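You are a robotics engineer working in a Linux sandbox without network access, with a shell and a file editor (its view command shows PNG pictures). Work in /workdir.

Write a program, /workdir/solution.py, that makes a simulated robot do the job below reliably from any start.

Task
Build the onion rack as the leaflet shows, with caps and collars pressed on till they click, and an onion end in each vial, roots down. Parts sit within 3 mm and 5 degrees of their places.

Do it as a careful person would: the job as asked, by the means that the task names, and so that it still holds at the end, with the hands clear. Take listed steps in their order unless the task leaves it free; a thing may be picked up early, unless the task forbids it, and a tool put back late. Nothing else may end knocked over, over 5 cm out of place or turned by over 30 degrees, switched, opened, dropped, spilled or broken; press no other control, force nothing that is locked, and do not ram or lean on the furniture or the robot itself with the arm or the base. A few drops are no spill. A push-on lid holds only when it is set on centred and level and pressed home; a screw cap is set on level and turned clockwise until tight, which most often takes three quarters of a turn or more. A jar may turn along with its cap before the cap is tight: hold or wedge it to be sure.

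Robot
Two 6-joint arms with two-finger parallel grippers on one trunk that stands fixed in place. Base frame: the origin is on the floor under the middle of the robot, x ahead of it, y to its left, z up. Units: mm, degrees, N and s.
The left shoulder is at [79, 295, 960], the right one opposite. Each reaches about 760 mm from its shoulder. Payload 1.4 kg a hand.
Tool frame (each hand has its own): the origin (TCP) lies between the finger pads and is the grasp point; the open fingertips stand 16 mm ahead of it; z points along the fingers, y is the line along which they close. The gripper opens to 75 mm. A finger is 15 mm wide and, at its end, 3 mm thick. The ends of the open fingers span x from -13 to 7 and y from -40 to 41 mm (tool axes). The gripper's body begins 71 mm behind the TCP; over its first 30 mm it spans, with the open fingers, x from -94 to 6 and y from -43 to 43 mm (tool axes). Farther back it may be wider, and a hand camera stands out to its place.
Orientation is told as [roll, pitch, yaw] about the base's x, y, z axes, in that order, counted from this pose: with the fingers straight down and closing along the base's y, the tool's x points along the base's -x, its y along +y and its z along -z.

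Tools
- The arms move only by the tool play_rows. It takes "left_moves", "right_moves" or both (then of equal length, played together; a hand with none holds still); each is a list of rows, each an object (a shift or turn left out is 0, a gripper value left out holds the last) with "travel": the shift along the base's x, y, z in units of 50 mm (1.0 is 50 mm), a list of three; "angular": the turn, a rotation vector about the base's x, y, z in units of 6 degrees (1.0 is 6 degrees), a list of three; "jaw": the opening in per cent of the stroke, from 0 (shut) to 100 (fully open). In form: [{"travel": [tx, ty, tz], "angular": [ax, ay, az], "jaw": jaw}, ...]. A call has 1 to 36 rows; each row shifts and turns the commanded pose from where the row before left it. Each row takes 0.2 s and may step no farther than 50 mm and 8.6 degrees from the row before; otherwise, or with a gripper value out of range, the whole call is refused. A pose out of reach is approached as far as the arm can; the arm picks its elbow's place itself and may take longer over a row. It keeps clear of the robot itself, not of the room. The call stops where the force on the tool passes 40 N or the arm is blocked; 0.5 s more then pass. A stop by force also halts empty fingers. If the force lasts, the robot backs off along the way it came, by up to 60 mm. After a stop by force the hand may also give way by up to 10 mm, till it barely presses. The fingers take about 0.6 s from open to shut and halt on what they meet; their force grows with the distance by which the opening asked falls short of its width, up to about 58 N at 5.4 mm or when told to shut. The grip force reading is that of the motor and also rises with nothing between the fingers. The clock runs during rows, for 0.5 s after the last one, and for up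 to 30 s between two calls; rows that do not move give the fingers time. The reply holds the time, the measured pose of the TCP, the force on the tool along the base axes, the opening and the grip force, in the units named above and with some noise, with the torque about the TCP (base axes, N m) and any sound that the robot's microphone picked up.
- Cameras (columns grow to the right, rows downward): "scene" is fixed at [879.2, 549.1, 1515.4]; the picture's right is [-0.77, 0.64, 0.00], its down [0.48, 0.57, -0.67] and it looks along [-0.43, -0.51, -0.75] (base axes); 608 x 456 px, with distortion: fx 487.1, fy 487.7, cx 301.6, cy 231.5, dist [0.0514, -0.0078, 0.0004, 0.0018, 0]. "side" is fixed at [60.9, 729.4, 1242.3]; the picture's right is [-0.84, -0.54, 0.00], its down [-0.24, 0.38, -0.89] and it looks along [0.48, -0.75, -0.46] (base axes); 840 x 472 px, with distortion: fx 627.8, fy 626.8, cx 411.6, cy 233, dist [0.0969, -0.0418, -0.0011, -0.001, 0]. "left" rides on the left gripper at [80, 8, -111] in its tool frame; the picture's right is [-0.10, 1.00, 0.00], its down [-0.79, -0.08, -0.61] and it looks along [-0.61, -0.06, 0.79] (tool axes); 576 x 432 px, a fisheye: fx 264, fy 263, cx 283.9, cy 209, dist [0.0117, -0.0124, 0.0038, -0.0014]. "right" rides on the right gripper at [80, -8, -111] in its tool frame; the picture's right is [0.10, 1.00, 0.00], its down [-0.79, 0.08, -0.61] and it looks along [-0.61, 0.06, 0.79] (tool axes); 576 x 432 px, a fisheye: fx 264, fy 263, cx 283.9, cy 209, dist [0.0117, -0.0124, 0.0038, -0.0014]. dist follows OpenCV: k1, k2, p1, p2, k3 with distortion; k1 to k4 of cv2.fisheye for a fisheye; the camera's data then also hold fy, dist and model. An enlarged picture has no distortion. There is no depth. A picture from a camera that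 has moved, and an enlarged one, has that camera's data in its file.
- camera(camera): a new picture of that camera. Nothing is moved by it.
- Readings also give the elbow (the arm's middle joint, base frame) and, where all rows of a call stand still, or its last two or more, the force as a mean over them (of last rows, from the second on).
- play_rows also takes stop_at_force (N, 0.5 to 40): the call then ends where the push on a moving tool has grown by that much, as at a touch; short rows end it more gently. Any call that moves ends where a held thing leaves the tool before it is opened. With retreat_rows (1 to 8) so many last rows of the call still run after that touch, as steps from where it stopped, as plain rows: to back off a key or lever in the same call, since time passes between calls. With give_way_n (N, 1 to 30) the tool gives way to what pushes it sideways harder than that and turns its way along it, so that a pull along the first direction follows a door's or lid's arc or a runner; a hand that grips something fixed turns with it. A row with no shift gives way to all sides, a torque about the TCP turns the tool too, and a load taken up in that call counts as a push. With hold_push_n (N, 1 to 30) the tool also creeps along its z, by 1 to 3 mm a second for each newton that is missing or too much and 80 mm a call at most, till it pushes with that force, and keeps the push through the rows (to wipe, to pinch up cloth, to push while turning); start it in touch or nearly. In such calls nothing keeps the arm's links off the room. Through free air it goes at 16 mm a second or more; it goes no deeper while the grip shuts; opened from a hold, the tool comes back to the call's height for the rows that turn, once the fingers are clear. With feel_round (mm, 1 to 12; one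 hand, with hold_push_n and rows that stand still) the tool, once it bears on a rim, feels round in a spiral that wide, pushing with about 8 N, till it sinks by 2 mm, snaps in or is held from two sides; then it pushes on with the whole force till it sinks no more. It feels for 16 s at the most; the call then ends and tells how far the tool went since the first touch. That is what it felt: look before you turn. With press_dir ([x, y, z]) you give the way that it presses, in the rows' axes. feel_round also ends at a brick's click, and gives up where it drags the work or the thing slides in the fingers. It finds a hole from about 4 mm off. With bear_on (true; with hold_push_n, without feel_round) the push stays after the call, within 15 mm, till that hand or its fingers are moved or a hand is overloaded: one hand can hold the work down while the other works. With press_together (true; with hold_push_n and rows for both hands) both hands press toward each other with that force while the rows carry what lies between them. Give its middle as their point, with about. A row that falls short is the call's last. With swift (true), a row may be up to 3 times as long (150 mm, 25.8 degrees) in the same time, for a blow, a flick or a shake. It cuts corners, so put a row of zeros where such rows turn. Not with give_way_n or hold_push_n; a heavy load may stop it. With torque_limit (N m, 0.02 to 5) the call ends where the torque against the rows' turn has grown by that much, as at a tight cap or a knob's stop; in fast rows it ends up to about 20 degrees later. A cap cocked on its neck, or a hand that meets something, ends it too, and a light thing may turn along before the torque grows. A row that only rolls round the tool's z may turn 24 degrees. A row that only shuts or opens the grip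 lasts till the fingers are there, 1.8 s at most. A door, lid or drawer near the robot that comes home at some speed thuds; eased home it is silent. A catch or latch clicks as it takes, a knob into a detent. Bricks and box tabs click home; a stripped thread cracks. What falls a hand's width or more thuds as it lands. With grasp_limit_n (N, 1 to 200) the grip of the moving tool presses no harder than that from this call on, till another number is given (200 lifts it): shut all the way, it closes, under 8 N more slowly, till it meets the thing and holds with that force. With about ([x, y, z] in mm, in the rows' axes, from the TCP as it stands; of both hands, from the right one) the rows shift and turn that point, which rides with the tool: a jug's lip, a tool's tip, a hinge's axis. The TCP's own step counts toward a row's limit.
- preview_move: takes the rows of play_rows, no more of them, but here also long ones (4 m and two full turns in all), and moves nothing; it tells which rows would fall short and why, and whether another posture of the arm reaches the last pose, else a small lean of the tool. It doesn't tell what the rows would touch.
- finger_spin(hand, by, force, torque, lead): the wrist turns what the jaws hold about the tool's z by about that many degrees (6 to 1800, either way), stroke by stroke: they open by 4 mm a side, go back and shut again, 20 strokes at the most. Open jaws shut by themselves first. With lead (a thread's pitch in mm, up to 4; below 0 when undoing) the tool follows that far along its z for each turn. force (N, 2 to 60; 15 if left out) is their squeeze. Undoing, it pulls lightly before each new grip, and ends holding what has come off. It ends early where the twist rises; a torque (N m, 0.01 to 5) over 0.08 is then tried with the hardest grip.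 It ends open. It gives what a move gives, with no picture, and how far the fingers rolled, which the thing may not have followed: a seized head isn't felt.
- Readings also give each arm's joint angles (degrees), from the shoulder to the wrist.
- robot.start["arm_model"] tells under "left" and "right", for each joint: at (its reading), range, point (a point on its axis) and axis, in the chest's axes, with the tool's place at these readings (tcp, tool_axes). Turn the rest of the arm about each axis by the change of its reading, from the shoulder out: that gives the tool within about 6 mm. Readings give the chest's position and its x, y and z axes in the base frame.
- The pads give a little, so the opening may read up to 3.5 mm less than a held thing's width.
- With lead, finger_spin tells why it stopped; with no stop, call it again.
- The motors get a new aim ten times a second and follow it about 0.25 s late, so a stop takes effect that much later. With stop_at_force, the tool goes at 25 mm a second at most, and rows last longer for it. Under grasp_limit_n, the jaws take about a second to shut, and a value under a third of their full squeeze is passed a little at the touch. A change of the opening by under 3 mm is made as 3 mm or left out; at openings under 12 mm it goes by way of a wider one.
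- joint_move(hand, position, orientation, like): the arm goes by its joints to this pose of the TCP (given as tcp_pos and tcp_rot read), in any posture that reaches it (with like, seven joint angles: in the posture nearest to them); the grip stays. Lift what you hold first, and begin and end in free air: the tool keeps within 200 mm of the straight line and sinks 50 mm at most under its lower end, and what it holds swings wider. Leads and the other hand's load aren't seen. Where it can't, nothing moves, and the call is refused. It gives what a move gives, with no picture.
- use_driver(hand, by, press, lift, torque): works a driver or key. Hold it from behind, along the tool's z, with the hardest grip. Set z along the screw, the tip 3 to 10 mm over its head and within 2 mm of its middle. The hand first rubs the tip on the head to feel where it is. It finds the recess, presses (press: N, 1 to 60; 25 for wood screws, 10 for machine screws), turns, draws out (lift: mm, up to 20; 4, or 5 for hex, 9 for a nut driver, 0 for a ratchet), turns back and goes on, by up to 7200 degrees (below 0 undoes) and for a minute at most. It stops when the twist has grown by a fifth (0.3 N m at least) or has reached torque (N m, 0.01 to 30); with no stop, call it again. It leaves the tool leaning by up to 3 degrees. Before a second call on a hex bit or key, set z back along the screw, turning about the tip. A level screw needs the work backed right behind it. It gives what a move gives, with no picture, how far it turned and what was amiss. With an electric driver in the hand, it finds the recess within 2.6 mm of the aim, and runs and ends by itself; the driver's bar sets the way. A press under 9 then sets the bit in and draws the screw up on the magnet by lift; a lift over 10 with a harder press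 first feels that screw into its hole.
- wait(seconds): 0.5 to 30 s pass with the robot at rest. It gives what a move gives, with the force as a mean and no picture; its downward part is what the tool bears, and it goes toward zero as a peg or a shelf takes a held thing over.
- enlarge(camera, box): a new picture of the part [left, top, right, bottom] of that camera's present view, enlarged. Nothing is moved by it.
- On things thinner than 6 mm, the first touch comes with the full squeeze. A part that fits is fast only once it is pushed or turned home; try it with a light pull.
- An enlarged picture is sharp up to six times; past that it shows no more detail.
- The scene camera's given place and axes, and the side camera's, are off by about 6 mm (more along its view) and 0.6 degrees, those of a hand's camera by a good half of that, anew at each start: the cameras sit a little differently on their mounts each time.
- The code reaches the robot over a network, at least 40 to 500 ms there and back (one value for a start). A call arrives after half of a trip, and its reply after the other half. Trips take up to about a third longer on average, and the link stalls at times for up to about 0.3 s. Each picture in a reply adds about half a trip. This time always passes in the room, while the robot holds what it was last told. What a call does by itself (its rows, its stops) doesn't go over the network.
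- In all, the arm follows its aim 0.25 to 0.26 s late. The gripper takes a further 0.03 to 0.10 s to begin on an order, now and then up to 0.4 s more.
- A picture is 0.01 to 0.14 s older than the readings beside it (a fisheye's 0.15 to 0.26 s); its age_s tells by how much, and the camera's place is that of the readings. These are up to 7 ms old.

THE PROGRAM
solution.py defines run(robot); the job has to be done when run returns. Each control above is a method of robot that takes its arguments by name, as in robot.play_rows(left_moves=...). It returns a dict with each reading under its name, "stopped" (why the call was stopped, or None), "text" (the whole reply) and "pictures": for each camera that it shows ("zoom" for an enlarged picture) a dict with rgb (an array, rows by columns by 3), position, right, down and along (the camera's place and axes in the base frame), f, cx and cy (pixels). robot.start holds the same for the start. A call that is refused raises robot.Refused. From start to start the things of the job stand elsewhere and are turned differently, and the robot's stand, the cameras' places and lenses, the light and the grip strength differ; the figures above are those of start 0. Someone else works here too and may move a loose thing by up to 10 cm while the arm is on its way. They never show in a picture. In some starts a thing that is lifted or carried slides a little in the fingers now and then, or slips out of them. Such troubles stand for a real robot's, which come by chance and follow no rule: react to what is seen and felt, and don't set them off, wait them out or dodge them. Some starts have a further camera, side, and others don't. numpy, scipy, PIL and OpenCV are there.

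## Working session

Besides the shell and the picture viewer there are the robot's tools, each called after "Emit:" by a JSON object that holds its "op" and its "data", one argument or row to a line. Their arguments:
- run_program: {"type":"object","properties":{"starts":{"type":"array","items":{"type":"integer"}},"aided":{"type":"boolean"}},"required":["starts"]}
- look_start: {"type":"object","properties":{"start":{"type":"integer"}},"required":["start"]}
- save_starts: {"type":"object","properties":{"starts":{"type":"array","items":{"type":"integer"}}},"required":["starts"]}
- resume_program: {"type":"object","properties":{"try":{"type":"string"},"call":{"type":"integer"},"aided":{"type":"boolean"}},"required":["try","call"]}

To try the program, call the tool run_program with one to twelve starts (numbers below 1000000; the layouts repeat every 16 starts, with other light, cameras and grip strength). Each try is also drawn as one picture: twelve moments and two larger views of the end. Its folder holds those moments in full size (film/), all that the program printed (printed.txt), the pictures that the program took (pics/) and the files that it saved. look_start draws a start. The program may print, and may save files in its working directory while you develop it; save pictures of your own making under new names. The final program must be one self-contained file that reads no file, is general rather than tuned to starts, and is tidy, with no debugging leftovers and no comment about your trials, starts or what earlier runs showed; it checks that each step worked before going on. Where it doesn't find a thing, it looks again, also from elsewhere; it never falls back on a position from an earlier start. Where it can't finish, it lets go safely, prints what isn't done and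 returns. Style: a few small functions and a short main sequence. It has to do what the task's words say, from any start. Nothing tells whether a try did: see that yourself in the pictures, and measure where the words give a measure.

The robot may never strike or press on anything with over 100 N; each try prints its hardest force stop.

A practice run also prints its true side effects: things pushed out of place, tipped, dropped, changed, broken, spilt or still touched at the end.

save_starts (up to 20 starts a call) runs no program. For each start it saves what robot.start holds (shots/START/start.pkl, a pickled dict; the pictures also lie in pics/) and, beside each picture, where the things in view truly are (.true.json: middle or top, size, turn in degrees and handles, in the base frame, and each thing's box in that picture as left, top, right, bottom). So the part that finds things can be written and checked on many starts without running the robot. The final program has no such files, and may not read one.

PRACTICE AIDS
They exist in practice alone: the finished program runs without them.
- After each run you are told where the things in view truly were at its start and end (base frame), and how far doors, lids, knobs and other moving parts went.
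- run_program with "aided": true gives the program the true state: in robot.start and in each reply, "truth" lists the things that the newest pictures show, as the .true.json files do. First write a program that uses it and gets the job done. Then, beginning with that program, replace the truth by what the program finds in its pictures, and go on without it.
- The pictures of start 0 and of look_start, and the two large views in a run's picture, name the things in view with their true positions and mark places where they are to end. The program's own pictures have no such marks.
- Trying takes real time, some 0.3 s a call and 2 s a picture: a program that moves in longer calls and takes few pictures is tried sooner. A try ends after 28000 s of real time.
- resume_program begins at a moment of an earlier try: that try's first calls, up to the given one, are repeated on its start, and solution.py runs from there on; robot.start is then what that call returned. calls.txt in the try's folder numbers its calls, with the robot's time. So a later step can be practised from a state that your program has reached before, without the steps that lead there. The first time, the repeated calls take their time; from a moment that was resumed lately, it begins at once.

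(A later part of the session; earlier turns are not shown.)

View /tmp/m1.png

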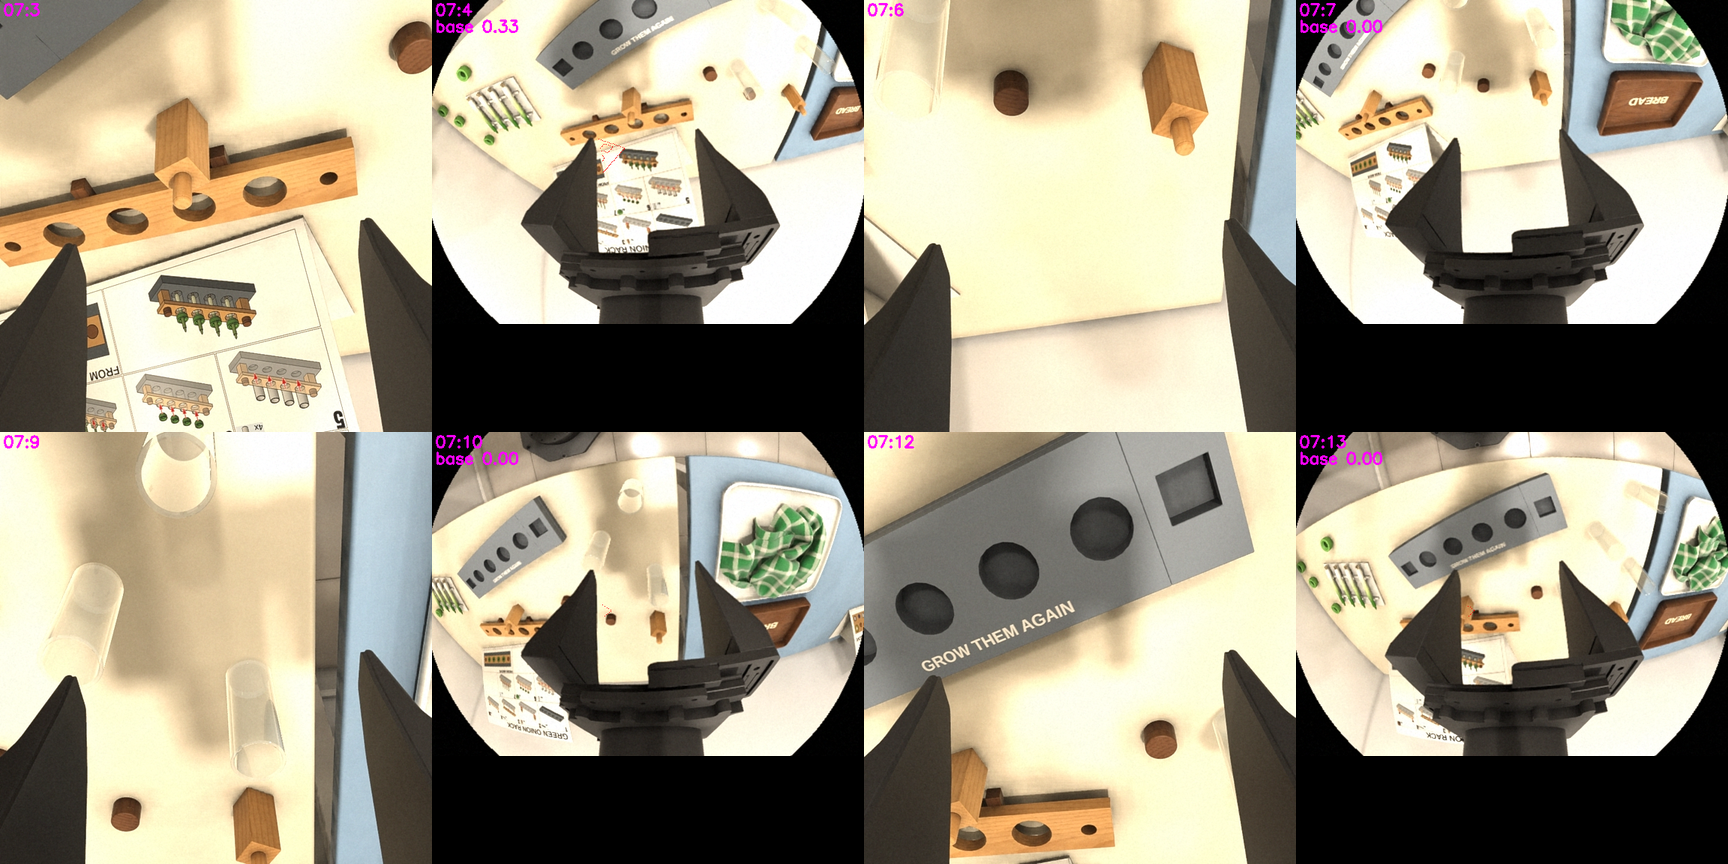

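```bash
cd /workdir && ls && wc -l src/*
```

```text
__pycache__
build.sh
cases
dev
lib_truth.py
mont.py
old
pics
runs
shots
solution.py
src
start0
   96 src/1_geometry.py
  153 src/2_parts.py
  183 src/3_vision.py
  246 src/4_arm.py
  167 src/5_plan.py
  203 src/6_find.py
  167 src/7_survey.py
  239 src/8_handle.py
   87 src/9_job.py
 1541 total
```

```bash
cd /workdir && cat src/6_find* src/7_survey*
```

```text
# ---------------------------------------------------------------- finding things

# How high the rail lies on its riser, and an onion in its cradle.
STANDS = {'rail': 12, 'onion': 13.5}


def colours(view):
    """Redness, greenness and brightness of each pixel, as logarithms relative to the table top."""
    if not hasattr(view, 'colours'):
        r, g, b = np.moveaxis(np.log(cv2.GaussianBlur(view.rgb.astype(np.float32), (0, 0), 1.0) + 6), 2, 0)
        channels = np.dstack([r - b, g - (r + b) / 2, (r + g + b) / 3])
        pixels = view.project(grid((400, 620), (-420, 350), 10, TABLE))
        values = sample(channels, pixels)[view.shows(pixels)]
        view.colours = channels - np.median(values[values[:, 2] >= np.percentile(values[:, 2], 40)], axis=0)
    return view.colours


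def spot_base(view, height):
    """A first idea of the base's pose: the best place for a slate-coloured rectangle with lighter surroundings."""
    points = grid((200, 800), (-450, 400), 5, height + 22)
    pixels = view.project(points)
    red, _, bright = np.moveaxis(sample(colours(view), pixels), 2, 0)
    slate = (((red < -0.2) & (bright < -0.3)) - 0.4) * view.shows(pixels)
    best = (-np.inf,)
    for yaw in range(0, 180, 5):
        distance = Thing('base', turn('z', yaw)).distance(grid((-190, 191), (-190, 191), 5, 14))
        merit = cv2.filter2D(slate, -1, (distance <= 0) - 0.7 * (distance > 10) * (distance < 30), borderType=0)
        best = max(best, (merit.max(), yaw, *points.reshape(-1, 3)[merit.argmax()]))
    return shift(*best[2:4], height) @ turn('z', best[1])


def fit_base(view, guesses, parts=()):
    """The share of the base's edges that a picture confirms, and the base's pose, from the best of the guesses. The
    parts are those on it, in its axes."""
    fits = []
    for pose in guesses:
        rack = [Thing('base', pose), *(part.moved(pose) for part in parts)]
        for spread, reach, turns in ([15] * 3 + [4] * 3, 45, range(-9, 10, 3)), *[([6] * 3 + [2] * 3, 10, [0])] * 2:
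            share = refit(view, rack, (), shift(rack[0].middle), spread, reach, turns)
        fits.append((share, rack[0].pose))
        if share > 0.85:
            break
    return max(fits, key=lambda fit: fit[0])


def unexplained(view, known):
    """Where a picture shows neither the hand nor a known thing."""
    free = 1 - view.blind
    for thing in known:
        paint(free, view.project(thing.skin), 0, 3)
    return free


def nearness(view, points):
    return np.clip(2 - norm(points - view.eye, axis=-1) / 330, 0, 1)


def likeness(view, kind):
    """How much each pixel has a kind's colour, from 0 to 1."""
    red, green, bright = np.moveaxis(colours(view), 2, 0)
    if kind == 'table':
        return 1.0 * (red > -0.04) * (bright > -0.8)
    if kind in ('collar', 'onion'):
        return np.clip((green - 0.06) / 0.35, 0, 1)
    return np.clip(red / 0.15 - 1.3, 0, 1) * ((green < -0.01) == (kind == 'cap'))


def vote(views, kind, points, known):
    """For points in space, the share of the views in which they have a kind's colour."""
    votes = weights = 0
    for view in views:
        pixels = view.project(points)
        weight = sample(unexplained(view, known), pixels, outside=0) * nearness(view, points)
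        votes, weights = votes + weight * sample(likeness(view, kind), pixels), weights + weight
    return votes / (weights + 0.15)


def colour_maps(views, kind, poses, known, cells):
    """For each pose over the origin, how well such a part on each cell fits the views' colours."""
    heights = (np.arange(6, 84, 15) if kind == 'post' else np.arange(5, 24, 6.5))[:, None, None, None] * Z
    votes = vote(views, kind, cells + heights, known)
    half = 4 * int(np.abs(Thing(kind, poses[0]).skin[:, :2]).max() / 4 + 5)
    window = grid((-half, half + 1), (-half, half + 1), 4, 0) + heights
    for pose in poses:
        distance = Thing(kind, pose).distance(window)
        inside = np.clip(0.3 - distance / 3, 0, 1)
        if kind == 'onion':
            inside *= np.interp(carry(inv(pose), window)[..., 2], [30, 105], [-0.3, 1])
        around = (distance > 7) & (distance < 15) & inside.any(axis=(1, 2), keepdims=True)
        kernels = inside / np.abs(inside).sum() - around / around.sum()
        yield sum(cv2.filter2D(layer, -1, kernel, borderType=0)
                  for layer, kernel in zip(votes, kernels) if kernel.any())


def edge_merit(view, poses, edges, free, blur, strong):
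    """For each pose, the share of the edges that the view shows at all, and the share that it confirms."""
    points, directions = carry(poses, edges[0]), edges[1] @ np.swapaxes(poses[..., :3, :3], -1, -2)
    pixels, across = view.edge_pixels(points.reshape(-1, 3), directions.reshape(-1, 3))
    shown = sample(free, pixels, outside=0)
    confirmed = shown * np.clip(contrast(view.slopes(blur), pixels, across) / strong, -1, 1)
    return np.array([shown, confirmed]).reshape(2, len(poses), -1).mean(2)


def edge_maps(views, kind, poses, known, cells):
    """For each pose over the origin, how well such a round part on each cell fits the views' edges."""
    edges = [column[::6] for column in Thing('can', np.eye(4), SHAPES[kind]).edges([300, 0, 300])]
    for pose in poses:
        votes = weights = 0
        for view in views:
            near = nearness(view, cells) * view.shows(view.project(cells + 20 * Z))
            shares = np.zeros((2, *near.shape))
            if near.any():
                places = shift(cells[near > 0]) @ pose
                ex, ey, _ = (inv(places) @ view.pose[:, 3])[:, :3].T
                places = places @ turn('z', np.degrees(np.arctan2(ey, ex)))
                shares[:, near > 0] = edge_merit(view, places, edges, unexplained(view, known), 1.3, 0.25)
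            shares = ndimage.maximum_filter(shares, (1, 2, 2))
            votes, weights = votes + near * shares[1], weights + near * shares[0]
        yield votes / (weights + 0.7)


def candidates(views, kind, known, table, stands):
    """Parts of a kind at the poses that the views speak for, each with its merit, the best first."""
    low, high = table.skin.min(0) + 12, table.skin.max(0) - 12
    cells = grid((low[0], high[0]), (low[1], high[1]), 4, TABLE)
    on_stand = np.all([stand.distance(cells + Z) > 0 for stand in stands], 0) != bool(stands)
    yaws = {'rail': range(0, 180, 3), 'onion': range(0, 360, 5)}.get(kind, [0])
    poses = [raised(resting(kind, yaw), height) for height in sorted({0, STANDS.get(kind, 0)}) for yaw in yaws]
    maps = np.array(list((edge_maps if kind == 'vial' else colour_maps)(views, kind, poses, known, cells)))
    if kind in STANDS:
        maps[:len(yaws)] *= ~on_stand
        maps[len(yaws):] *= on_stand
    merit, best = maps.max(0), maps.argmax(0)
    merit *= np.min([thing.distance(cells + 14 * Z) for thing in known], 0) > 6
    peaks = np.argwhere((merit == ndimage.maximum_filter(merit, 9)) & (merit > 0.1))
    found = [(merit[i, j], Thing(kind, shift(cells[i, j]) @ poses[best[i, j]])) for i, j in peaks]
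    return sorted(found, key=lambda candidate: -candidate[0])


def yaws_of(part):
    """The turns at which to look for a part. A post's colours tell nothing about its turn."""
    return range(-45, 45, 9) if part.kind == 'post' else [0]


def confirm(views, part, others):
    """Fits a part in the views that show it best, and gives the share of its edges that they confirm."""
    def worth(view):
        points = part.skin
        shown = view.shows(view.project(points)) & ~np.any([other.hides(view.eye, points, 0) for other in others], 0)
        return shown.mean() ** 3 / norm(part.middle - view.eye)

    yaw = 0.01 if part.kind in ('cap', 'vial', 'collar') else 3
    fits = [align(view, [part], shift(part.middle), [4, 4, 0.3, 0.01, 0.01, yaw], 7, others, yaws_of(part))
            for view in sorted(views, key=worth)[-3:]]
    middle = np.median([part.moved(move).middle for move, _ in fits], axis=0)
    part.pose = max(fits, key=lambda fit: fit[1])[0] @ part.pose
    part.pose = shift(middle - part.middle) @ part.pose
    return np.mean([share for _, share in fits])


def find_parts(views, kind, count, known, table, stands):
    """Up to so many loose parts of a kind."""
    rated = [(merit * confirm(views, part, known), part)
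             for merit, part in candidates(views, kind, known, table, stands)[:count + 3]]
    parts = []
    for merit, part in sorted(rated, key=lambda candidate: -candidate[0]):
        if merit > 0.16 and all(other.distance(part.skin).min() > -2 for other in parts):
            parts.append(part)
    return parts[:count]


def stands_under(part):
    """The riser under the rail, or an onion's share of the cradle with its two forks."""
    if part.kind == 'rail':
        return [Thing('stand', level(part.pose), [(130, 35, 0, 0, 4)])]
    pose = level(part.pose @ turn('y', -90))
    forks = [Thing('fork', pose @ shift(x, 0, 0), [(2, 11, 0, 0, 22)]) for x in (33, 98)]
    return [Thing('stand', pose @ shift(66, 0, 0), [(72, 30, 0, 0, 5)]), *forks]


def find_leaflet(views):
    """The leaning leaflet, by the edges of its board."""
    poses = np.array([shift(x, y, TABLE) @ turn('z', yaw) @ turn('y', 28)
                      for x in range(600, 860, 8) for y in range(-300, 200, 8) for yaw in range(-12, 13, 3)])
    corners = [(0, -212, 300), (0, -212, 0), (0, 212, 0), (0, 212, 300)]
    edges = joined(segment(corners[i - 1], corners[i], 35) for i in range(4))
    merit = sum(edge_merit(view, poses, edges, 1 - view.blind, 2, 0.5)[1] for view in views)
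    return Thing('leaflet', poses[merit.argmax()])


def find_table(views, known):
    """A column through that part of the table top which is in reach: the rectangle that has the table's colour."""
    cells = grid((170, 830), (-720, 560), 5, TABLE)
    top = vote(views, 'table', cells, known) > 0.5
    labels = ndimage.label(ndimage.binary_opening(top, iterations=2))[0]
    top = labels == np.bincount(labels.ravel(), top.ravel() * (labels.ravel() > 0)).argmax()
    xs, ys = cells[top.sum(1) > 60, 0, 0], cells[0, top.sum(0) > 25, 1]
    if not len(xs) or not len(ys):
        raise Trouble('the table is not to be seen')
    centre = (xs[0] + 830) / 2, (ys[0] + ys[-1]) / 2, TABLE
    return Thing('table', shift(centre), [((830 - xs[0]) / 2, (ys[-1] - ys[0]) / 2, 0, -100, 100)])


# ---------------------------------------------------------------- surveying the bench

class Bench:
    """The arms, and what is known of the table, the rack so far, the loose parts and the fixtures round them. After a
    mishap, the focus is the spot that needs another look."""

    def __init__(self, robot):
        self.arms = [Arm(robot, side) for side in ('left', 'right')]
        self.table, self.focus, self.rack, self.loose = None, None, [], []
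        self.fixtures = [Thing('platform', shift(0, 0, 700), [(165, 440, 0, 0, 150)])]

    def things(self, *but):
        return [thing for thing in self.rack + self.loose + self.fixtures if thing not in but]

    def seat(self, kind, x):
        return self.rack[0].pose @ shift(x, 0, SEATS[kind].height)

    def vacant(self, kind):
        """The places along the base where a kind of part is still missing."""
        taken = [part.pose for part in self.rack if part.kind == kind]
        return [x for x in SEATS[kind].places if all(norm((pose - self.seat(kind, x))[:2, 3]) > 20 for pose in taken)]

    def set_rack(self, pose):
        """Takes the base, with all that is on it, to stand level at a pose."""
        motion = level(pose) @ inv(self.rack[0].pose)
        self.rack = [part.moved(motion) for part in self.rack]

    def make_room(self, arm):
        for other in self.arms:
            if other is not arm:
                park(other, self.things())


def viewpoint(arm, target, heading, pitch, height, aside):
    """A pose with the tool at the height from which the camera sees the target well above the fingers, or as near to
    that as the arm reaches."""
    pose = tool_pose([0, 0, height], heading, pitch)
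    eye, sight = (pose @ arm.mount)[:3, 3], pose[:3, :3] @ [-0.3, aside, 0.95]
    pose = shift(target - eye - sight * (target[2] - eye[2]) / sight[2]) @ pose
    inward = (arm.foot[:3, 3] - pose[:3, 3]) * [1, 1, 0]
    poses = shift(np.outer(np.linspace(0, 0.4, 101), inward)) @ pose
    return poses[np.minimum(arm.solve(poses)[1], 10).argmax()]


def lookouts(arm):
    """Poses from which an arm's camera overlooks the table."""
    return [tool_pose([x, arm.sign * y, z], arm.sign * heading, pitch) for x, y, z, heading, pitch in
            [(420, 70, 970, -10, 18), (470, 310, 980, -5, 22), (350, 350, 950, 0, 0), (350, 130, 950, 0, 0)]]


def lookouts_on(arm, centre):
    """Poses from which an arm's camera sees a point on the table, in postures that differ widely, one of them with the
    elbow nearly straight."""
    way = (centre - arm.foot[:3, 3]) * [1, 1, 0]
    bearing = np.degrees(np.arctan2(way[1], way[0]))
    poses = [viewpoint(arm, centre, bearing + arm.sign * swing, pitch, TABLE + height, arm.sign * aside) for
             swing, pitch, height, aside in [(-30, 10, 160, 0.2), (-25, 35, 160, -0.2), (0, 25, 230, 0),
                                             (45, 35, 160, 0.2), (45, 5, 170, -0.2)]]
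    poses.insert(3, viewpoint(arm, centre + 0.3 * way, bearing, max(-3, (norm(way) - 490) / 6), TABLE + 170, 0))
    return [pose for pose in poses if arm.solve(pose)[1] > 3]


def calibrate(arm, base):
    """Calibrates an arm on the base, whose pose the first arm finds. Returns that pose and the views taken."""
    views, sightings, tips_found, seen = [], [], False, base
    poses = lookouts(arm)
    while poses:
        arm.glide(poses.pop(0), straight=False)
        tips_found = arm.find_fingertips()
        views.append(arm.look())
        guesses = [seen] if sightings else (spot_base(views[-1], TABLE + off) for off in (0, 18, -18, 36, -36))
        share, pose = fit_base(views[-1], guesses)
        if share < 0.75:
            continue
        if not sightings:
            seen = level(pose)
            poses += lookouts_on(arm, seen[:3, 3])
        sightings.append((views[-1].q, inv(pose) @ views[-1].pose))
        seen = arm.calibrate(sightings, level(seen))
    if len(sightings) < 3 or not tips_found:
        raise Trouble(f'the {arm.side} arm could not calibrate itself on the base')
    base = level(seen) if base is None else base
    if base[:3, 0] @ seen[:3, 0] < 0:
        seen = seen @ turn('z', 180)
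    arm.foot = base @ inv(seen) @ arm.shoulder
    for view in views:
        view.pose = arm.true(view.q) @ arm.mount
    return base, views


def take_stock(bench, views):
    """Finds the parts that are neither on the rack nor in a hand."""
    known = bench.rack + [thing for thing in bench.fixtures if thing.kind == 'leaflet']
    stands = [thing for thing in bench.fixtures if thing.kind == 'stand']
    bench.loose = []
    for kind in 'rail', 'post', 'cap', 'collar', 'onion', 'vial':
        count = len(bench.vacant(kind)) - sum(arm.load.kind == kind for arm in bench.arms if arm.load)
        if count:
            bench.loose += find_parts(views, kind, count, known + bench.loose, bench.table, stands)
    if not stands:
        bench.fixtures += [stand for part in bench.loose if part.kind in STANDS for stand in stands_under(part)]


def survey(bench):
    """Calibrates the arms and finds everything on the table."""
    base, views = None, []
    for arm in bench.arms:
        bench.make_room(arm)
        base, taken = calibrate(arm, base)
        views += taken
    bench.rack = [Thing('base', base)]
    leaflet = find_leaflet(views)
    bench.table = find_table(views, [*bench.rack, leaflet])
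    wall = Thing('wall', shift(500, bench.table.skin[:, 1].min() - 110, TABLE), [(600, 100, 0, 0, 600)])
    behind = Thing('leaflet', level(leaflet.pose) @ shift(100, 0, 0), [(90, 212, 0, 0, 15)])
    bench.fixtures += [leaflet, behind, wall]
    take_stock(bench, views)


def tour(bench, arm, poses):
    """The views from those of the poses that the hand can get to, if need be a little higher."""
    bench.make_room(arm)
    for pose in poses:
        higher = shift(np.outer(np.arange(0, 120, 20), Z)) @ pose
        clear = (room(higher, bulk(arm), bench.things()).min(1) > 30) & (arm.solve(higher)[1] > 0)
        if clear.any():
            with suppress(Trouble):
                travel(arm, higher[clear.argmax()], bench.things())
                view = arm.look()
                if arm.load:
                    view.cover(arm.held.skin)
                else:
                    arm.jaw = 100.0
                yield view


def find_rack(bench, views):
    """Finds the base, with all that is on it, standing level where it was or else anywhere."""
    base, *parts = bench.rack
    parts = [part.moved(inv(base.pose)) for part in parts]
    views = sorted(views, key=lambda view: -view.shows(view.project(base.skin)).mean())[:4]
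    for anywhere in False, True:
        fits = []
        for view in views:
            guess = spot_base(view, TABLE) if anywhere else base.pose
            share, pose = fit_base(view, [guess @ turn('z', 180 * (guess[:3, 0] @ base.pose[:3, 0] < 0))], parts)
            fits.append((share * (tilt_of(pose) < 2.5 and abs(pose[2, 3] - TABLE) < 8), pose))
        share, pose = max(fits, key=lambda fit: fit[0])
        if share > 0.55:
            return bench.set_rack(pose)


def look_again(bench, kind):
    """Surveys the table anew, and its focus most of all. A part of the kind may have slid into its place unseen."""
    views, spot, bench.focus = [], np.r_[bench.focus, TABLE], None
    for arm in bench.arms:
        views += tour(bench, arm, lookouts(arm) + (lookouts_on(arm, spot) if arm.sign * spot[1] > -100 else []))
    if not views:
        raise Trouble('the hands cannot get to where they see the table')
    find_rack(bench, views)
    for x in bench.vacant(kind) if SEATS[kind].free else []:
        part = Thing(kind, bench.seat(kind, x))
        if confirm(views, part, bench.rack) > 0.65 and norm((part.pose - bench.seat(kind, x))[:3, 3]) < 7:
            bench.rack.append(Thing(kind, bench.seat(kind, x)))
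    take_stock(bench, views)
```

```bash
cd /workdir && cat src/1_* src/2_* src/3_*
```

```text
"""Builds the green onion rack: posts, rail, caps, vials, collars and onions, in the leaflet's order.

Poses are 4 x 4 matrices in mm, angles are in degrees. Each arm first calibrates itself on the slate base, and
every part is then found, gripped, lined up and checked by fitting its outline to the hand cameras' pictures.
"""
from collections import namedtuple
from contextlib import suppress
from functools import lru_cache
from itertools import product

import cv2
import numpy as np
from scipy import ndimage
from scipy.optimize import least_squares
from scipy.spatial.transform import Rotation

X, Y, Z = np.eye(3)
inv = np.linalg.inv
norm = np.linalg.norm


class Trouble(Exception):
    """A step did not work out."""


# ---------------------------------------------------------------- geometry

def shift(*v):
    v = np.asarray(v[0] if len(v) == 1 else v, float)
    pose = np.tile(np.eye(4), v.shape[:-1] + (1, 1))
    pose[..., :3, 3] = v
    return pose


def turn(axis, angle):
    angle = np.radians(angle)
    i, j = {'x': (1, 2), 'y': (2, 0), 'z': (0, 1)}[axis]
    pose = np.tile(np.eye(4), np.shape(angle) + (1, 1))
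    pose[..., i, i] = pose[..., j, j] = np.cos(angle)
    pose[..., j, i], pose[..., i, j] = np.sin(angle), -np.sin(angle)
    return pose


def frame(axes, origin):
    pose = shift(origin)
    pose[:3, :3] = Rotation.from_matrix(axes).as_matrix()
    return pose


def twist(v):
    """The pose for three shifts and a rotation vector."""
    pose = shift(v[:3])
    pose[:3, :3] = cv2.Rodrigues(np.radians(v[3:]))[0]
    return pose


def gap_between(a, b):
    """The shift and the rotation vector, both in base axes, that lead from pose a to pose b."""
    spin = Rotation.from_matrix(b[:3, :3] @ a[:3, :3].T).as_rotvec(degrees=True)
    return np.r_[b[:3, 3] - a[:3, 3], spin]


def displaced(pose, v):
    """The pose shifted, and turned about its own origin, by v in base axes."""
    return shift(pose[:3, 3]) @ twist(v) @ shift(-pose[:3, 3]) @ pose


def carry(pose, points):
    return np.asarray(points, float) @ np.swapaxes(pose[..., :3, :3], -1, -2) + pose[..., None, :3, 3]


def raised(pose, height):
    return shift(0, 0, height) @ pose


def yaw_of(pose):
    return np.degrees(np.arctan2(pose[1, 0], pose[0, 0]))


def tilt_of(pose):
    return np.degrees(np.arccos(np.clip(pose[2, 2], -1, 1)))


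def wrap(angle, period=360):
    return (angle + period / 2) % period - period / 2


def grid(xs, ys, step, z):
    x, y = np.meshgrid(np.arange(*xs, step), np.arange(*ys, step), indexing='ij')
    return np.dstack([x, y, np.full(x.shape, z)])


def tool_pose(point, heading, pitch):
    """The tool at a point with its pads upright, its fingers leaning by pitch from straight down toward heading."""
    return shift(point) @ turn('z', heading) @ turn('y', 180 - np.asarray(pitch))


# ---------------------------------------------------------------- the parts

TABLE = 740.0
SOCKETS, WELLS = (-132, 132), (-84, -28, 28, 84)
# A part is a stack of boxes and cylinders, each (half length, half width, radius, bottom, top), from its foot up.
SHAPES = {
    'base': [(155, 45, 0, 0, 28)],
    'rail': [(152, 25, 0, 0, 12)],
    'post': [(12.8, 12.8, 0, 0.2, 57.8), (0, 0, 6, 58, 77), (0, 0, 4, 77, 80)],
    'cap': [(0, 0, 12, 0, 17.8)],
    'vial': [(0, 0, 16, 0, 88)],
    'collar': [(0, 0, 12.3, 0, 7), (0, 0, 17, 7, 19)],
    'onion': [(0, 0, 4.4, 0, 120), (0, 0, 0.1, 120, 135)],
    'leaflet': [(1, 212, 0, 0, 300)],
}
# Openings in a part's top, each (place along x, half side, radius).
HOLES = {
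    'base': [(x, 13.5, 0) for x in SOCKETS] + [(x, 0, 16.7) for x in WELLS],
    'rail': [(x, 0, 6.6) for x in SOCKETS] + [(x, 0, 16.7) for x in WELLS],
    'collar': [(0, 0, 12)],
}
# An onion's outline from its roots up, and the rings that show in a vial's glass, as (radius, height).
ONION = [(5.2, 0.3), (5, 4), (3.2, 8.9), (5.7, 12.3), (6.4, 20.4), (5.5, 40), (5.1, 70), (4.75, 122.6), (2.6, 124.3),
         (2.45, 129), (0.7, 135)]
VIAL = [(16, 4.2), (13.5, 4.2), (16, 88), (13.5, 87.5)]
# In the leaflet's order: each kind's places along the base and its foot's height there. Then, counted from there, the
# heights at which the foot is lined up, meets its hole or peg, has entered, may be let go, and is meant to be let go.
Seat = namedtuple('Seat', 'places height hover mouth entered free drop')
SEATS = {
    'post': Seat(SOCKETS, 14, 42, 14, 7, 5, 0),
    'rail': Seat((0,), 72, 50, 22, 17, 17, 0),
    'cap': Seat(SOCKETS, 84, 38, 10, 6, 0, 0),
    'vial': Seat(WELLS, 14, 98, 70, 62, 9, 0),
    'collar': Seat(WELLS, 95, 35, 7, 4, 0, 0),
    'onion': Seat(WELLS, 18, 114, 96, 84, 50, 35),
}


class Thing:
    """A part or an obstacle at a pose."""

    def __init__(self, kind, pose, solids=None):
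        self.kind, self.pose, self.solids = kind, pose, solids or SHAPES[kind]
        self.height = self.solids[-1][4]

    @property
    def middle(self):
        return carry(self.pose, [[0, 0, self.height / 2]])[0]

    @property
    def skin(self):
        """Points all round the thing."""
        points = [outline(hx, hy, radius, z, 14)[0] for hx, hy, radius, low, high in self.solids
                  for z in np.linspace(low, high, 2 + int((high - low) / 30))]
        return carry(self.pose, np.vstack(points))

    def moved(self, motion):
        return Thing(self.kind, motion @ self.pose, self.solids)

    def distance(self, points):
        """How far points lie outside the thing."""
        p = carry(inv(self.pose), points)
        best = np.inf
        for hx, hy, radius, low, high in self.solids:
            dx, dy = np.abs(p[..., 0]) - hx, np.abs(p[..., 1]) - hy
            side = np.hypot(np.maximum(dx, 0), np.maximum(dy, 0)) + np.minimum(np.maximum(dx, dy), 0) - radius
            end = np.maximum(low - p[..., 2], p[..., 2] - high)
            outside = np.hypot(np.maximum(side, 0), np.maximum(end, 0))
            best = np.minimum(best, outside + np.minimum(np.maximum(side, end), 0))
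        return best

    def hides(self, eye, points, margin):
        """Which points the thing, grown by the margin, hides from the eye, or each from its own eye."""
        start = carry(inv(self.pose), np.atleast_2d(eye))
        ray = carry(inv(self.pose), points) - start + 1e-9
        hidden = np.zeros(len(points), bool)
        for hx, hy, radius, low, high in self.solids:
            a = (np.array([-hx - radius, -hy - radius, low]) - margin - start) / ray
            b = (np.array([hx + radius, hy + radius, high]) + margin - start) / ray
            enter, leave = np.minimum(a, b).max(1), np.maximum(a, b).min(1)
            if radius:
                length = (ray[:, :2] ** 2).sum(1)
                nearest = -(ray * start)[:, :2].sum(1) / length
                chord = nearest ** 2 - ((start[:, :2] ** 2).sum(1) - (radius + margin) ** 2) / length
                half = np.sqrt(np.maximum(chord, 0))
                enter, leave = np.maximum(enter, nearest - half), np.minimum(leave, nearest + half)
            hidden |= (enter < leave) & (enter < 1) & (leave > 0)
        return hidden

    def edges(self, eye):
        """Points on the edges that the thing shows to the eye, and the edges' directions there."""
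        ex, ey, _ = carry(inv(self.pose), [eye])[0] + 1e-9
        points, directions = joined(self.lines(ex, ey))
        shown = ~self.hides(eye, carry(self.pose, points), -0.15)
        lines = [(points[shown], directions[shown])]
        if self.kind == 'vial':
            lines += [outline(0, 0, radius, z, 3 if z < 10 else 2) for radius, z in VIAL]
            lines += [segment((*side, 8), (*side, 86), 2.5) for side in flanks(13.5, ex, ey)]
        points, directions = joined(lines)
        return carry(self.pose, points), directions @ self.pose[:3, :3].T

    def lines(self, ex, ey):
        """The thing's edges and its outline from one side, in its own axes."""
        if self.kind == 'onion':
            return [outline(0, 0, 4.7, 0, 2)] + [segment((*a * side, low), (*b * side, high), 3)
                    for side in flanks(1, ex, ey) for (a, low), (b, high) in zip(ONION, ONION[1:])]
        step = 5.0 if self.kind in ('base', 'rail') else 2.0
        lines = [outline(half, half, radius, self.height, step, x) for x, half, radius in HOLES.get(self.kind, [])]
        for hx, hy, radius, low, high in self.solids:
            if self.kind != 'vial':
                lines.append(outline(hx, hy, radius, high, step))
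            if self.kind != 'base':
                corners = flanks(radius, ex, ey) if radius else [(hx, hy), (-hx, hy), (-hx, -hy), (hx, -hy)]
                lines += [segment((*corner, low), (*corner, high), 2.0) for corner in corners]
                lines.append(outline(hx, hy, radius, low, step))
        return lines


def joined(pieces):
    return [np.vstack(column) for column in zip(*pieces)]


def flanks(radius, ex, ey):
    """The two points of a circle that make its outline, seen from a point in its plane."""
    angles = np.arctan2(ey, ex) + np.array([-1, 1]) * np.arccos(min(1, radius / np.hypot(ex, ey)))
    return radius * np.c_[np.cos(angles), np.sin(angles)]


def resting(kind, yaw):
    """A part's pose where it rests over the origin."""
    return turn('z', yaw) @ (shift(-80, 0, 5.5) @ turn('y', 90) if kind == 'onion' else np.eye(4))


def level(pose):
    """The pose stood upright on the table."""
    return shift(*pose[:2, 3], TABLE) @ turn('z', yaw_of(pose))


def segment(a, b, step):
    a, b = np.array(a, float), np.array(b, float)
    count = max(3, int(norm(b - a) / step))
    return a + np.outer((np.arange(count) + 0.5) / count, b - a), np.tile((b - a) / norm(b - a), (count, 1))


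def outline(hx, hy, radius, z, step, x=0):
    """Points and directions round a level circle or rectangle."""
    if radius:
        a = np.linspace(0, 2 * np.pi, max(12, int(2 * np.pi * radius / step)), endpoint=False)
        return np.c_[x + radius * np.cos(a), radius * np.sin(a), z + 0 * a], np.c_[-np.sin(a), np.cos(a), 0 * a]
    corners = [(x + hx, hy, z), (x - hx, hy, z), (x - hx, -hy, z), (x + hx, -hy, z)]
    return joined(segment(corners[i - 1], corners[i], step) for i in range(4))


# ---------------------------------------------------------------- pictures

def sample(image, pixels, outside=None):
    """The image's values at pixel positions of any shape."""
    flat = pixels.reshape(-1, 2).astype(np.float32)
    grid = np.vstack([flat, np.zeros((-len(flat) % 1024, 2), np.float32)]).reshape(-1, 1024, 2)
    border = cv2.BORDER_REPLICATE if outside is None else cv2.BORDER_CONSTANT
    values = cv2.remap(image, grid, None, cv2.INTER_LINEAR, borderMode=border, borderValue=outside or 0)
    return values.reshape(-1, *image.shape[2:])[:len(flat)].reshape(*pixels.shape[:-1], *image.shape[2:])


def paint(image, pixels, value, margin):
    """Fills the convex hull of pixel positions, and a margin round it."""
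    hull = cv2.convexHull(np.clip(pixels, -3000, 3000).astype(np.int32))
    cv2.fillConvexPoly(image, hull, value)
    cv2.polylines(image, [hull], True, value, margin)


def contrast(slopes, pixels, across):
    """By how much a picture changes more across expected edges than along them."""
    du, dv = (sample(slope, pixels) for slope in slopes)
    cu, cv = across[..., :1], across[..., 1:]
    return norm(du * cu + dv * cv, axis=-1) - norm(dv * cu - du * cv, axis=-1)


class View:
    """A hand camera's picture, wide or enlarged, with the camera's pose and a map of what the hand hides."""

    def __init__(self, picture):
        self.rgb = picture['rgb']
        self.focal = np.array([picture['f'], picture.get('fy', picture['f'])])
        self.centre = np.array([picture['cx'], picture['cy']])
        self.fisheye = picture['dist'] if picture.get('model') == 'fisheye' else None
        self.pose = frame(np.array([picture['right'], picture['down'], picture['along']]).T, picture['position'])
        self.tone = cv2.GaussianBlur(np.sqrt(self.rgb.astype(np.float32) + 4), (0, 0), 0.8)
        self.blind = np.zeros(self.rgb.shape[:2], np.float32)
        if self.fisheye is not None:
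            rows, columns = np.indices(self.blind.shape)
            self.blind[np.hypot(columns - self.centre[0], rows - self.centre[1]) > 1.06 * self.focal[0]] = 1

    @property
    def eye(self):
        return self.pose[:3, 3]

    def project(self, points):
        p = (np.asarray(points, float) - self.eye) @ self.pose[:3, :3]
        if self.fisheye is None:
            return p[..., :2] / np.maximum(p[..., 2:], 1) * self.focal + self.centre
        radius = np.hypot(p[..., 0], p[..., 1]) + 1e-9
        angle = np.minimum(np.arctan2(radius, p[..., 2]), 1.5)
        bent = angle * np.polyval([*self.fisheye[3::-1], 1], angle ** 2)
        return p[..., :2] * (bent / radius)[..., None] * self.focal + self.centre

    def cover(self, points):
        """Marks the convex hull of the points as hidden."""
        paint(self.blind, self.project(points), 1, 2 + int(self.focal[0] / 100))

    def shows(self, pixels):
        return sample(self.blind, pixels, outside=1) < 0.01

    def edge_pixels(self, points, directions):
        """Where edge points fall in the picture, and the unit vectors across the edges there."""
        pixels = self.project(points)
        along = self.project(points + 0.1 * directions) - pixels
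        return pixels, along[:, ::-1] * [-1, 1] / (norm(along, axis=1, keepdims=True) + 1e-9)

    def slopes(self, blur):
        tone = cv2.GaussianBlur(self.tone, (0, 0), blur)
        return cv2.Sobel(tone, -1, 1, 0) * (blur / 4), cv2.Sobel(tone, -1, 0, 1) * (blur / 4)

    def edges_across(self, pixels, across, strong, reach):
        """The few clearest edges of the picture across each expected edge: how far across they lie, and how clear
        they are, from 0 to 1."""
        steps = np.arange(-reach - 1.5, reach + 1.51, 0.5)
        lines = pixels[:, None] + steps[:, None] * across[:, None]
        along = across[:, None, ::-1] * [-1, 1] * max(0.7, self.focal[0] / 600)
        profile = sum(sample(self.tone, lines + k * along) for k in range(-2, 3)) / 5
        slope = norm(profile[:, 2:] - profile[:, :-2], axis=2) / strong
        a, b, c = slope[:, :-2], slope[:, 1:-1], slope[:, 2:]
        offset = steps[2:-2] + 0.5 * np.clip(0.5 * (a - c) / (a - 2 * b + c - 1e-9), -1, 1)
        peaks = b * (b >= c) * (b > a)
        best = np.argsort(-peaks, axis=1)[:, :6]
        return np.take_along_axis(offset, best, 1), np.minimum(np.take_along_axis(peaks, best, 1), 1)


def visible_edges(view, things, others):
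    """The things' edge points that neither they, the others nor the hand hide, and the contrast to expect. Onions lean
    freely in the rack, so they count only on their own."""
    found = []
    for thing in [thing for thing in things if thing.kind != 'onion'] or things:
        points, directions = thing.edges(view.eye)
        shown = view.shows(view.project(points))
        for other in (*things, *others):
            if other is not thing and shown.any():
                shown &= ~other.hides(view.eye, points, -0.15 if other in things else 1.5)
        strong = np.full((shown.sum(), 1), 0.15 if thing.kind == 'vial' else 0.4)
        found.append((points[shown], directions[shown], strong))
    return joined(found)


def slide_edges(view, pixels, across, strong, reach):
    """Slides the expected edges over the picture. Gives the slide at which most of them meet an edge, and its merit."""
    stride = max(1.5, reach / 12)
    steps = stride * np.arange(-np.ceil(reach / stride), np.ceil(reach / stride) + 1)
    slides = np.stack(np.meshgrid(steps, steps), -1).reshape(-1, 2)
    at = pixels + slides[:, None]
    merit = np.clip(contrast(view.slopes(max(1, 0.6 * stride)), at, across) / strong[:, 0] / 2, -1, 1) * view.shows(at)
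    merit = merit.mean(1) * (1 - 0.1 * (norm(slides, axis=1) / (reach + stride)) ** 2)
    return slides[merit.argmax()], merit.max()


def settle(x, rates, offsets, clear, widths, tries):
    """Moves parameters that are expected to be 0 +- 1 till the expected edges lie on edges of the picture, from several
    starts and with ever narrower tolerance. Gives the best outcome, its merit, and the share of confirmed edges."""
    count, tight = len(rates), widths[-1]
    scatter = np.linalg.cholesky(inv(np.eye(6) + rates.T @ rates / (count * (1.5 * widths[0]) ** 2)))
    steps = np.random.default_rng(0).normal(size=(tries, 6)) @ scatter.T * (np.arange(tries) > 0)[:, None]
    for width in np.repeat(widths, 2):
        misses = offsets - (steps @ rates.T)[..., None]
        pulls = clear * np.exp(-0.5 * (misses / width) ** 2)
        weights = pulls / (pulls.sum(2, keepdims=True) + 0.15) * 40 / count / (0.7 * width) ** 2
        stiffness = (weights.sum(2)[:, None] * rates.T) @ rates + np.eye(6)
        steps = np.linalg.solve(stiffness, ((weights * offsets).sum(2) @ rates - x)[..., None])[..., 0]
    misses = offsets - (steps @ rates.T)[..., None]
    shares = (clear / (1 + (misses / (1.4 * tight)) ** 4)).max(2).mean(1)
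    merits = shares - np.minimum((x + steps) ** 2, 16).sum(1) / 150
    best = merits.argmax()
    return x + steps[best], merits[best], shares[best]


def align(view, things, pivot, spread, reach, others=(), turns=(0,)):
    """Fits things, as one body, to a picture.

    They may shift and turn about the pivot pose's axes by about spread (three mm, three degrees); they are looked
    for within reach mm and at the given turns about the pivot's z. Returns the motion that puts them right and
    the share of their edges that the picture then confirms.
    """
    scale = view.focal[0] / np.mean([norm(thing.middle - view.eye) for thing in things])
    tight, loose = np.hypot(0.45, 0.17 * scale), max(1.5, scale, reach * scale / 12)

    def motion(x, angle):
        return pivot @ twist(x * spread) @ turn('z', angle) @ inv(pivot)

    def expect(x, angle):
        move = motion(x, angle)
        points, directions, strong = visible_edges(view, [thing.moved(move) for thing in things], others)
        if len(points) < 20:
            raise Trouble('out of sight')
        pixels, across = view.edge_pixels(points, directions)
        rates = [view.project(carry(motion(x + 0.01 * e, angle) @ inv(move), points)) - pixels for e in np.eye(6)]
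        return pixels, across, strong, np.stack(rates, 2) / 0.01

    def start(angle):
        pixels, across, strong, rates = expect(np.zeros(6), angle)
        slide, merit = slide_edges(view, pixels, across, strong, reach * scale)
        rates, wanted = rates.reshape(-1, 6), np.tile(slide, len(pixels))
        stiffness = rates.T @ rates + len(pixels) * (0.5 * loose) ** 2 * np.eye(6)
        return merit + (angle == 0), angle, np.linalg.solve(stiffness, rates.T @ wanted)

    def finish(angle, x):
        for width, tries in (loose, 40), (np.sqrt(loose * tight), 10), (tight, 1):
            pixels, across, strong, rates = expect(x, angle)
            found, rates = view.edges_across(pixels, across, strong, 5 * width), np.einsum('ni,nik->nk', across, rates)
            x, merit, share = settle(x, rates, *found, np.geomspace(width, tight, 4), tries)
        return merit - 0.05 * (angle != 0), float(share), motion(x, angle)

    try:
        fits = [finish(angle, x) for _, angle, x in sorted(map(start, turns), key=lambda first: -first[0])[:4]]
    except Trouble:
        return np.eye(4), 0.0
    _, share, move = max(fits, key=lambda fit: fit[0])
    return move, share


def refit(view, things, others, pivot, spread, reach, turns=(0,), least=0.0):
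    """Corrects the poses of things, as one body, if a picture confirms at least a share of their edges. Returns
    the share that it confirms."""
    move, share = align(view, things, pivot, spread, reach, others, turns)
    if share >= least:
        for thing in things:
            thing.pose = move @ thing.pose
    return share
```

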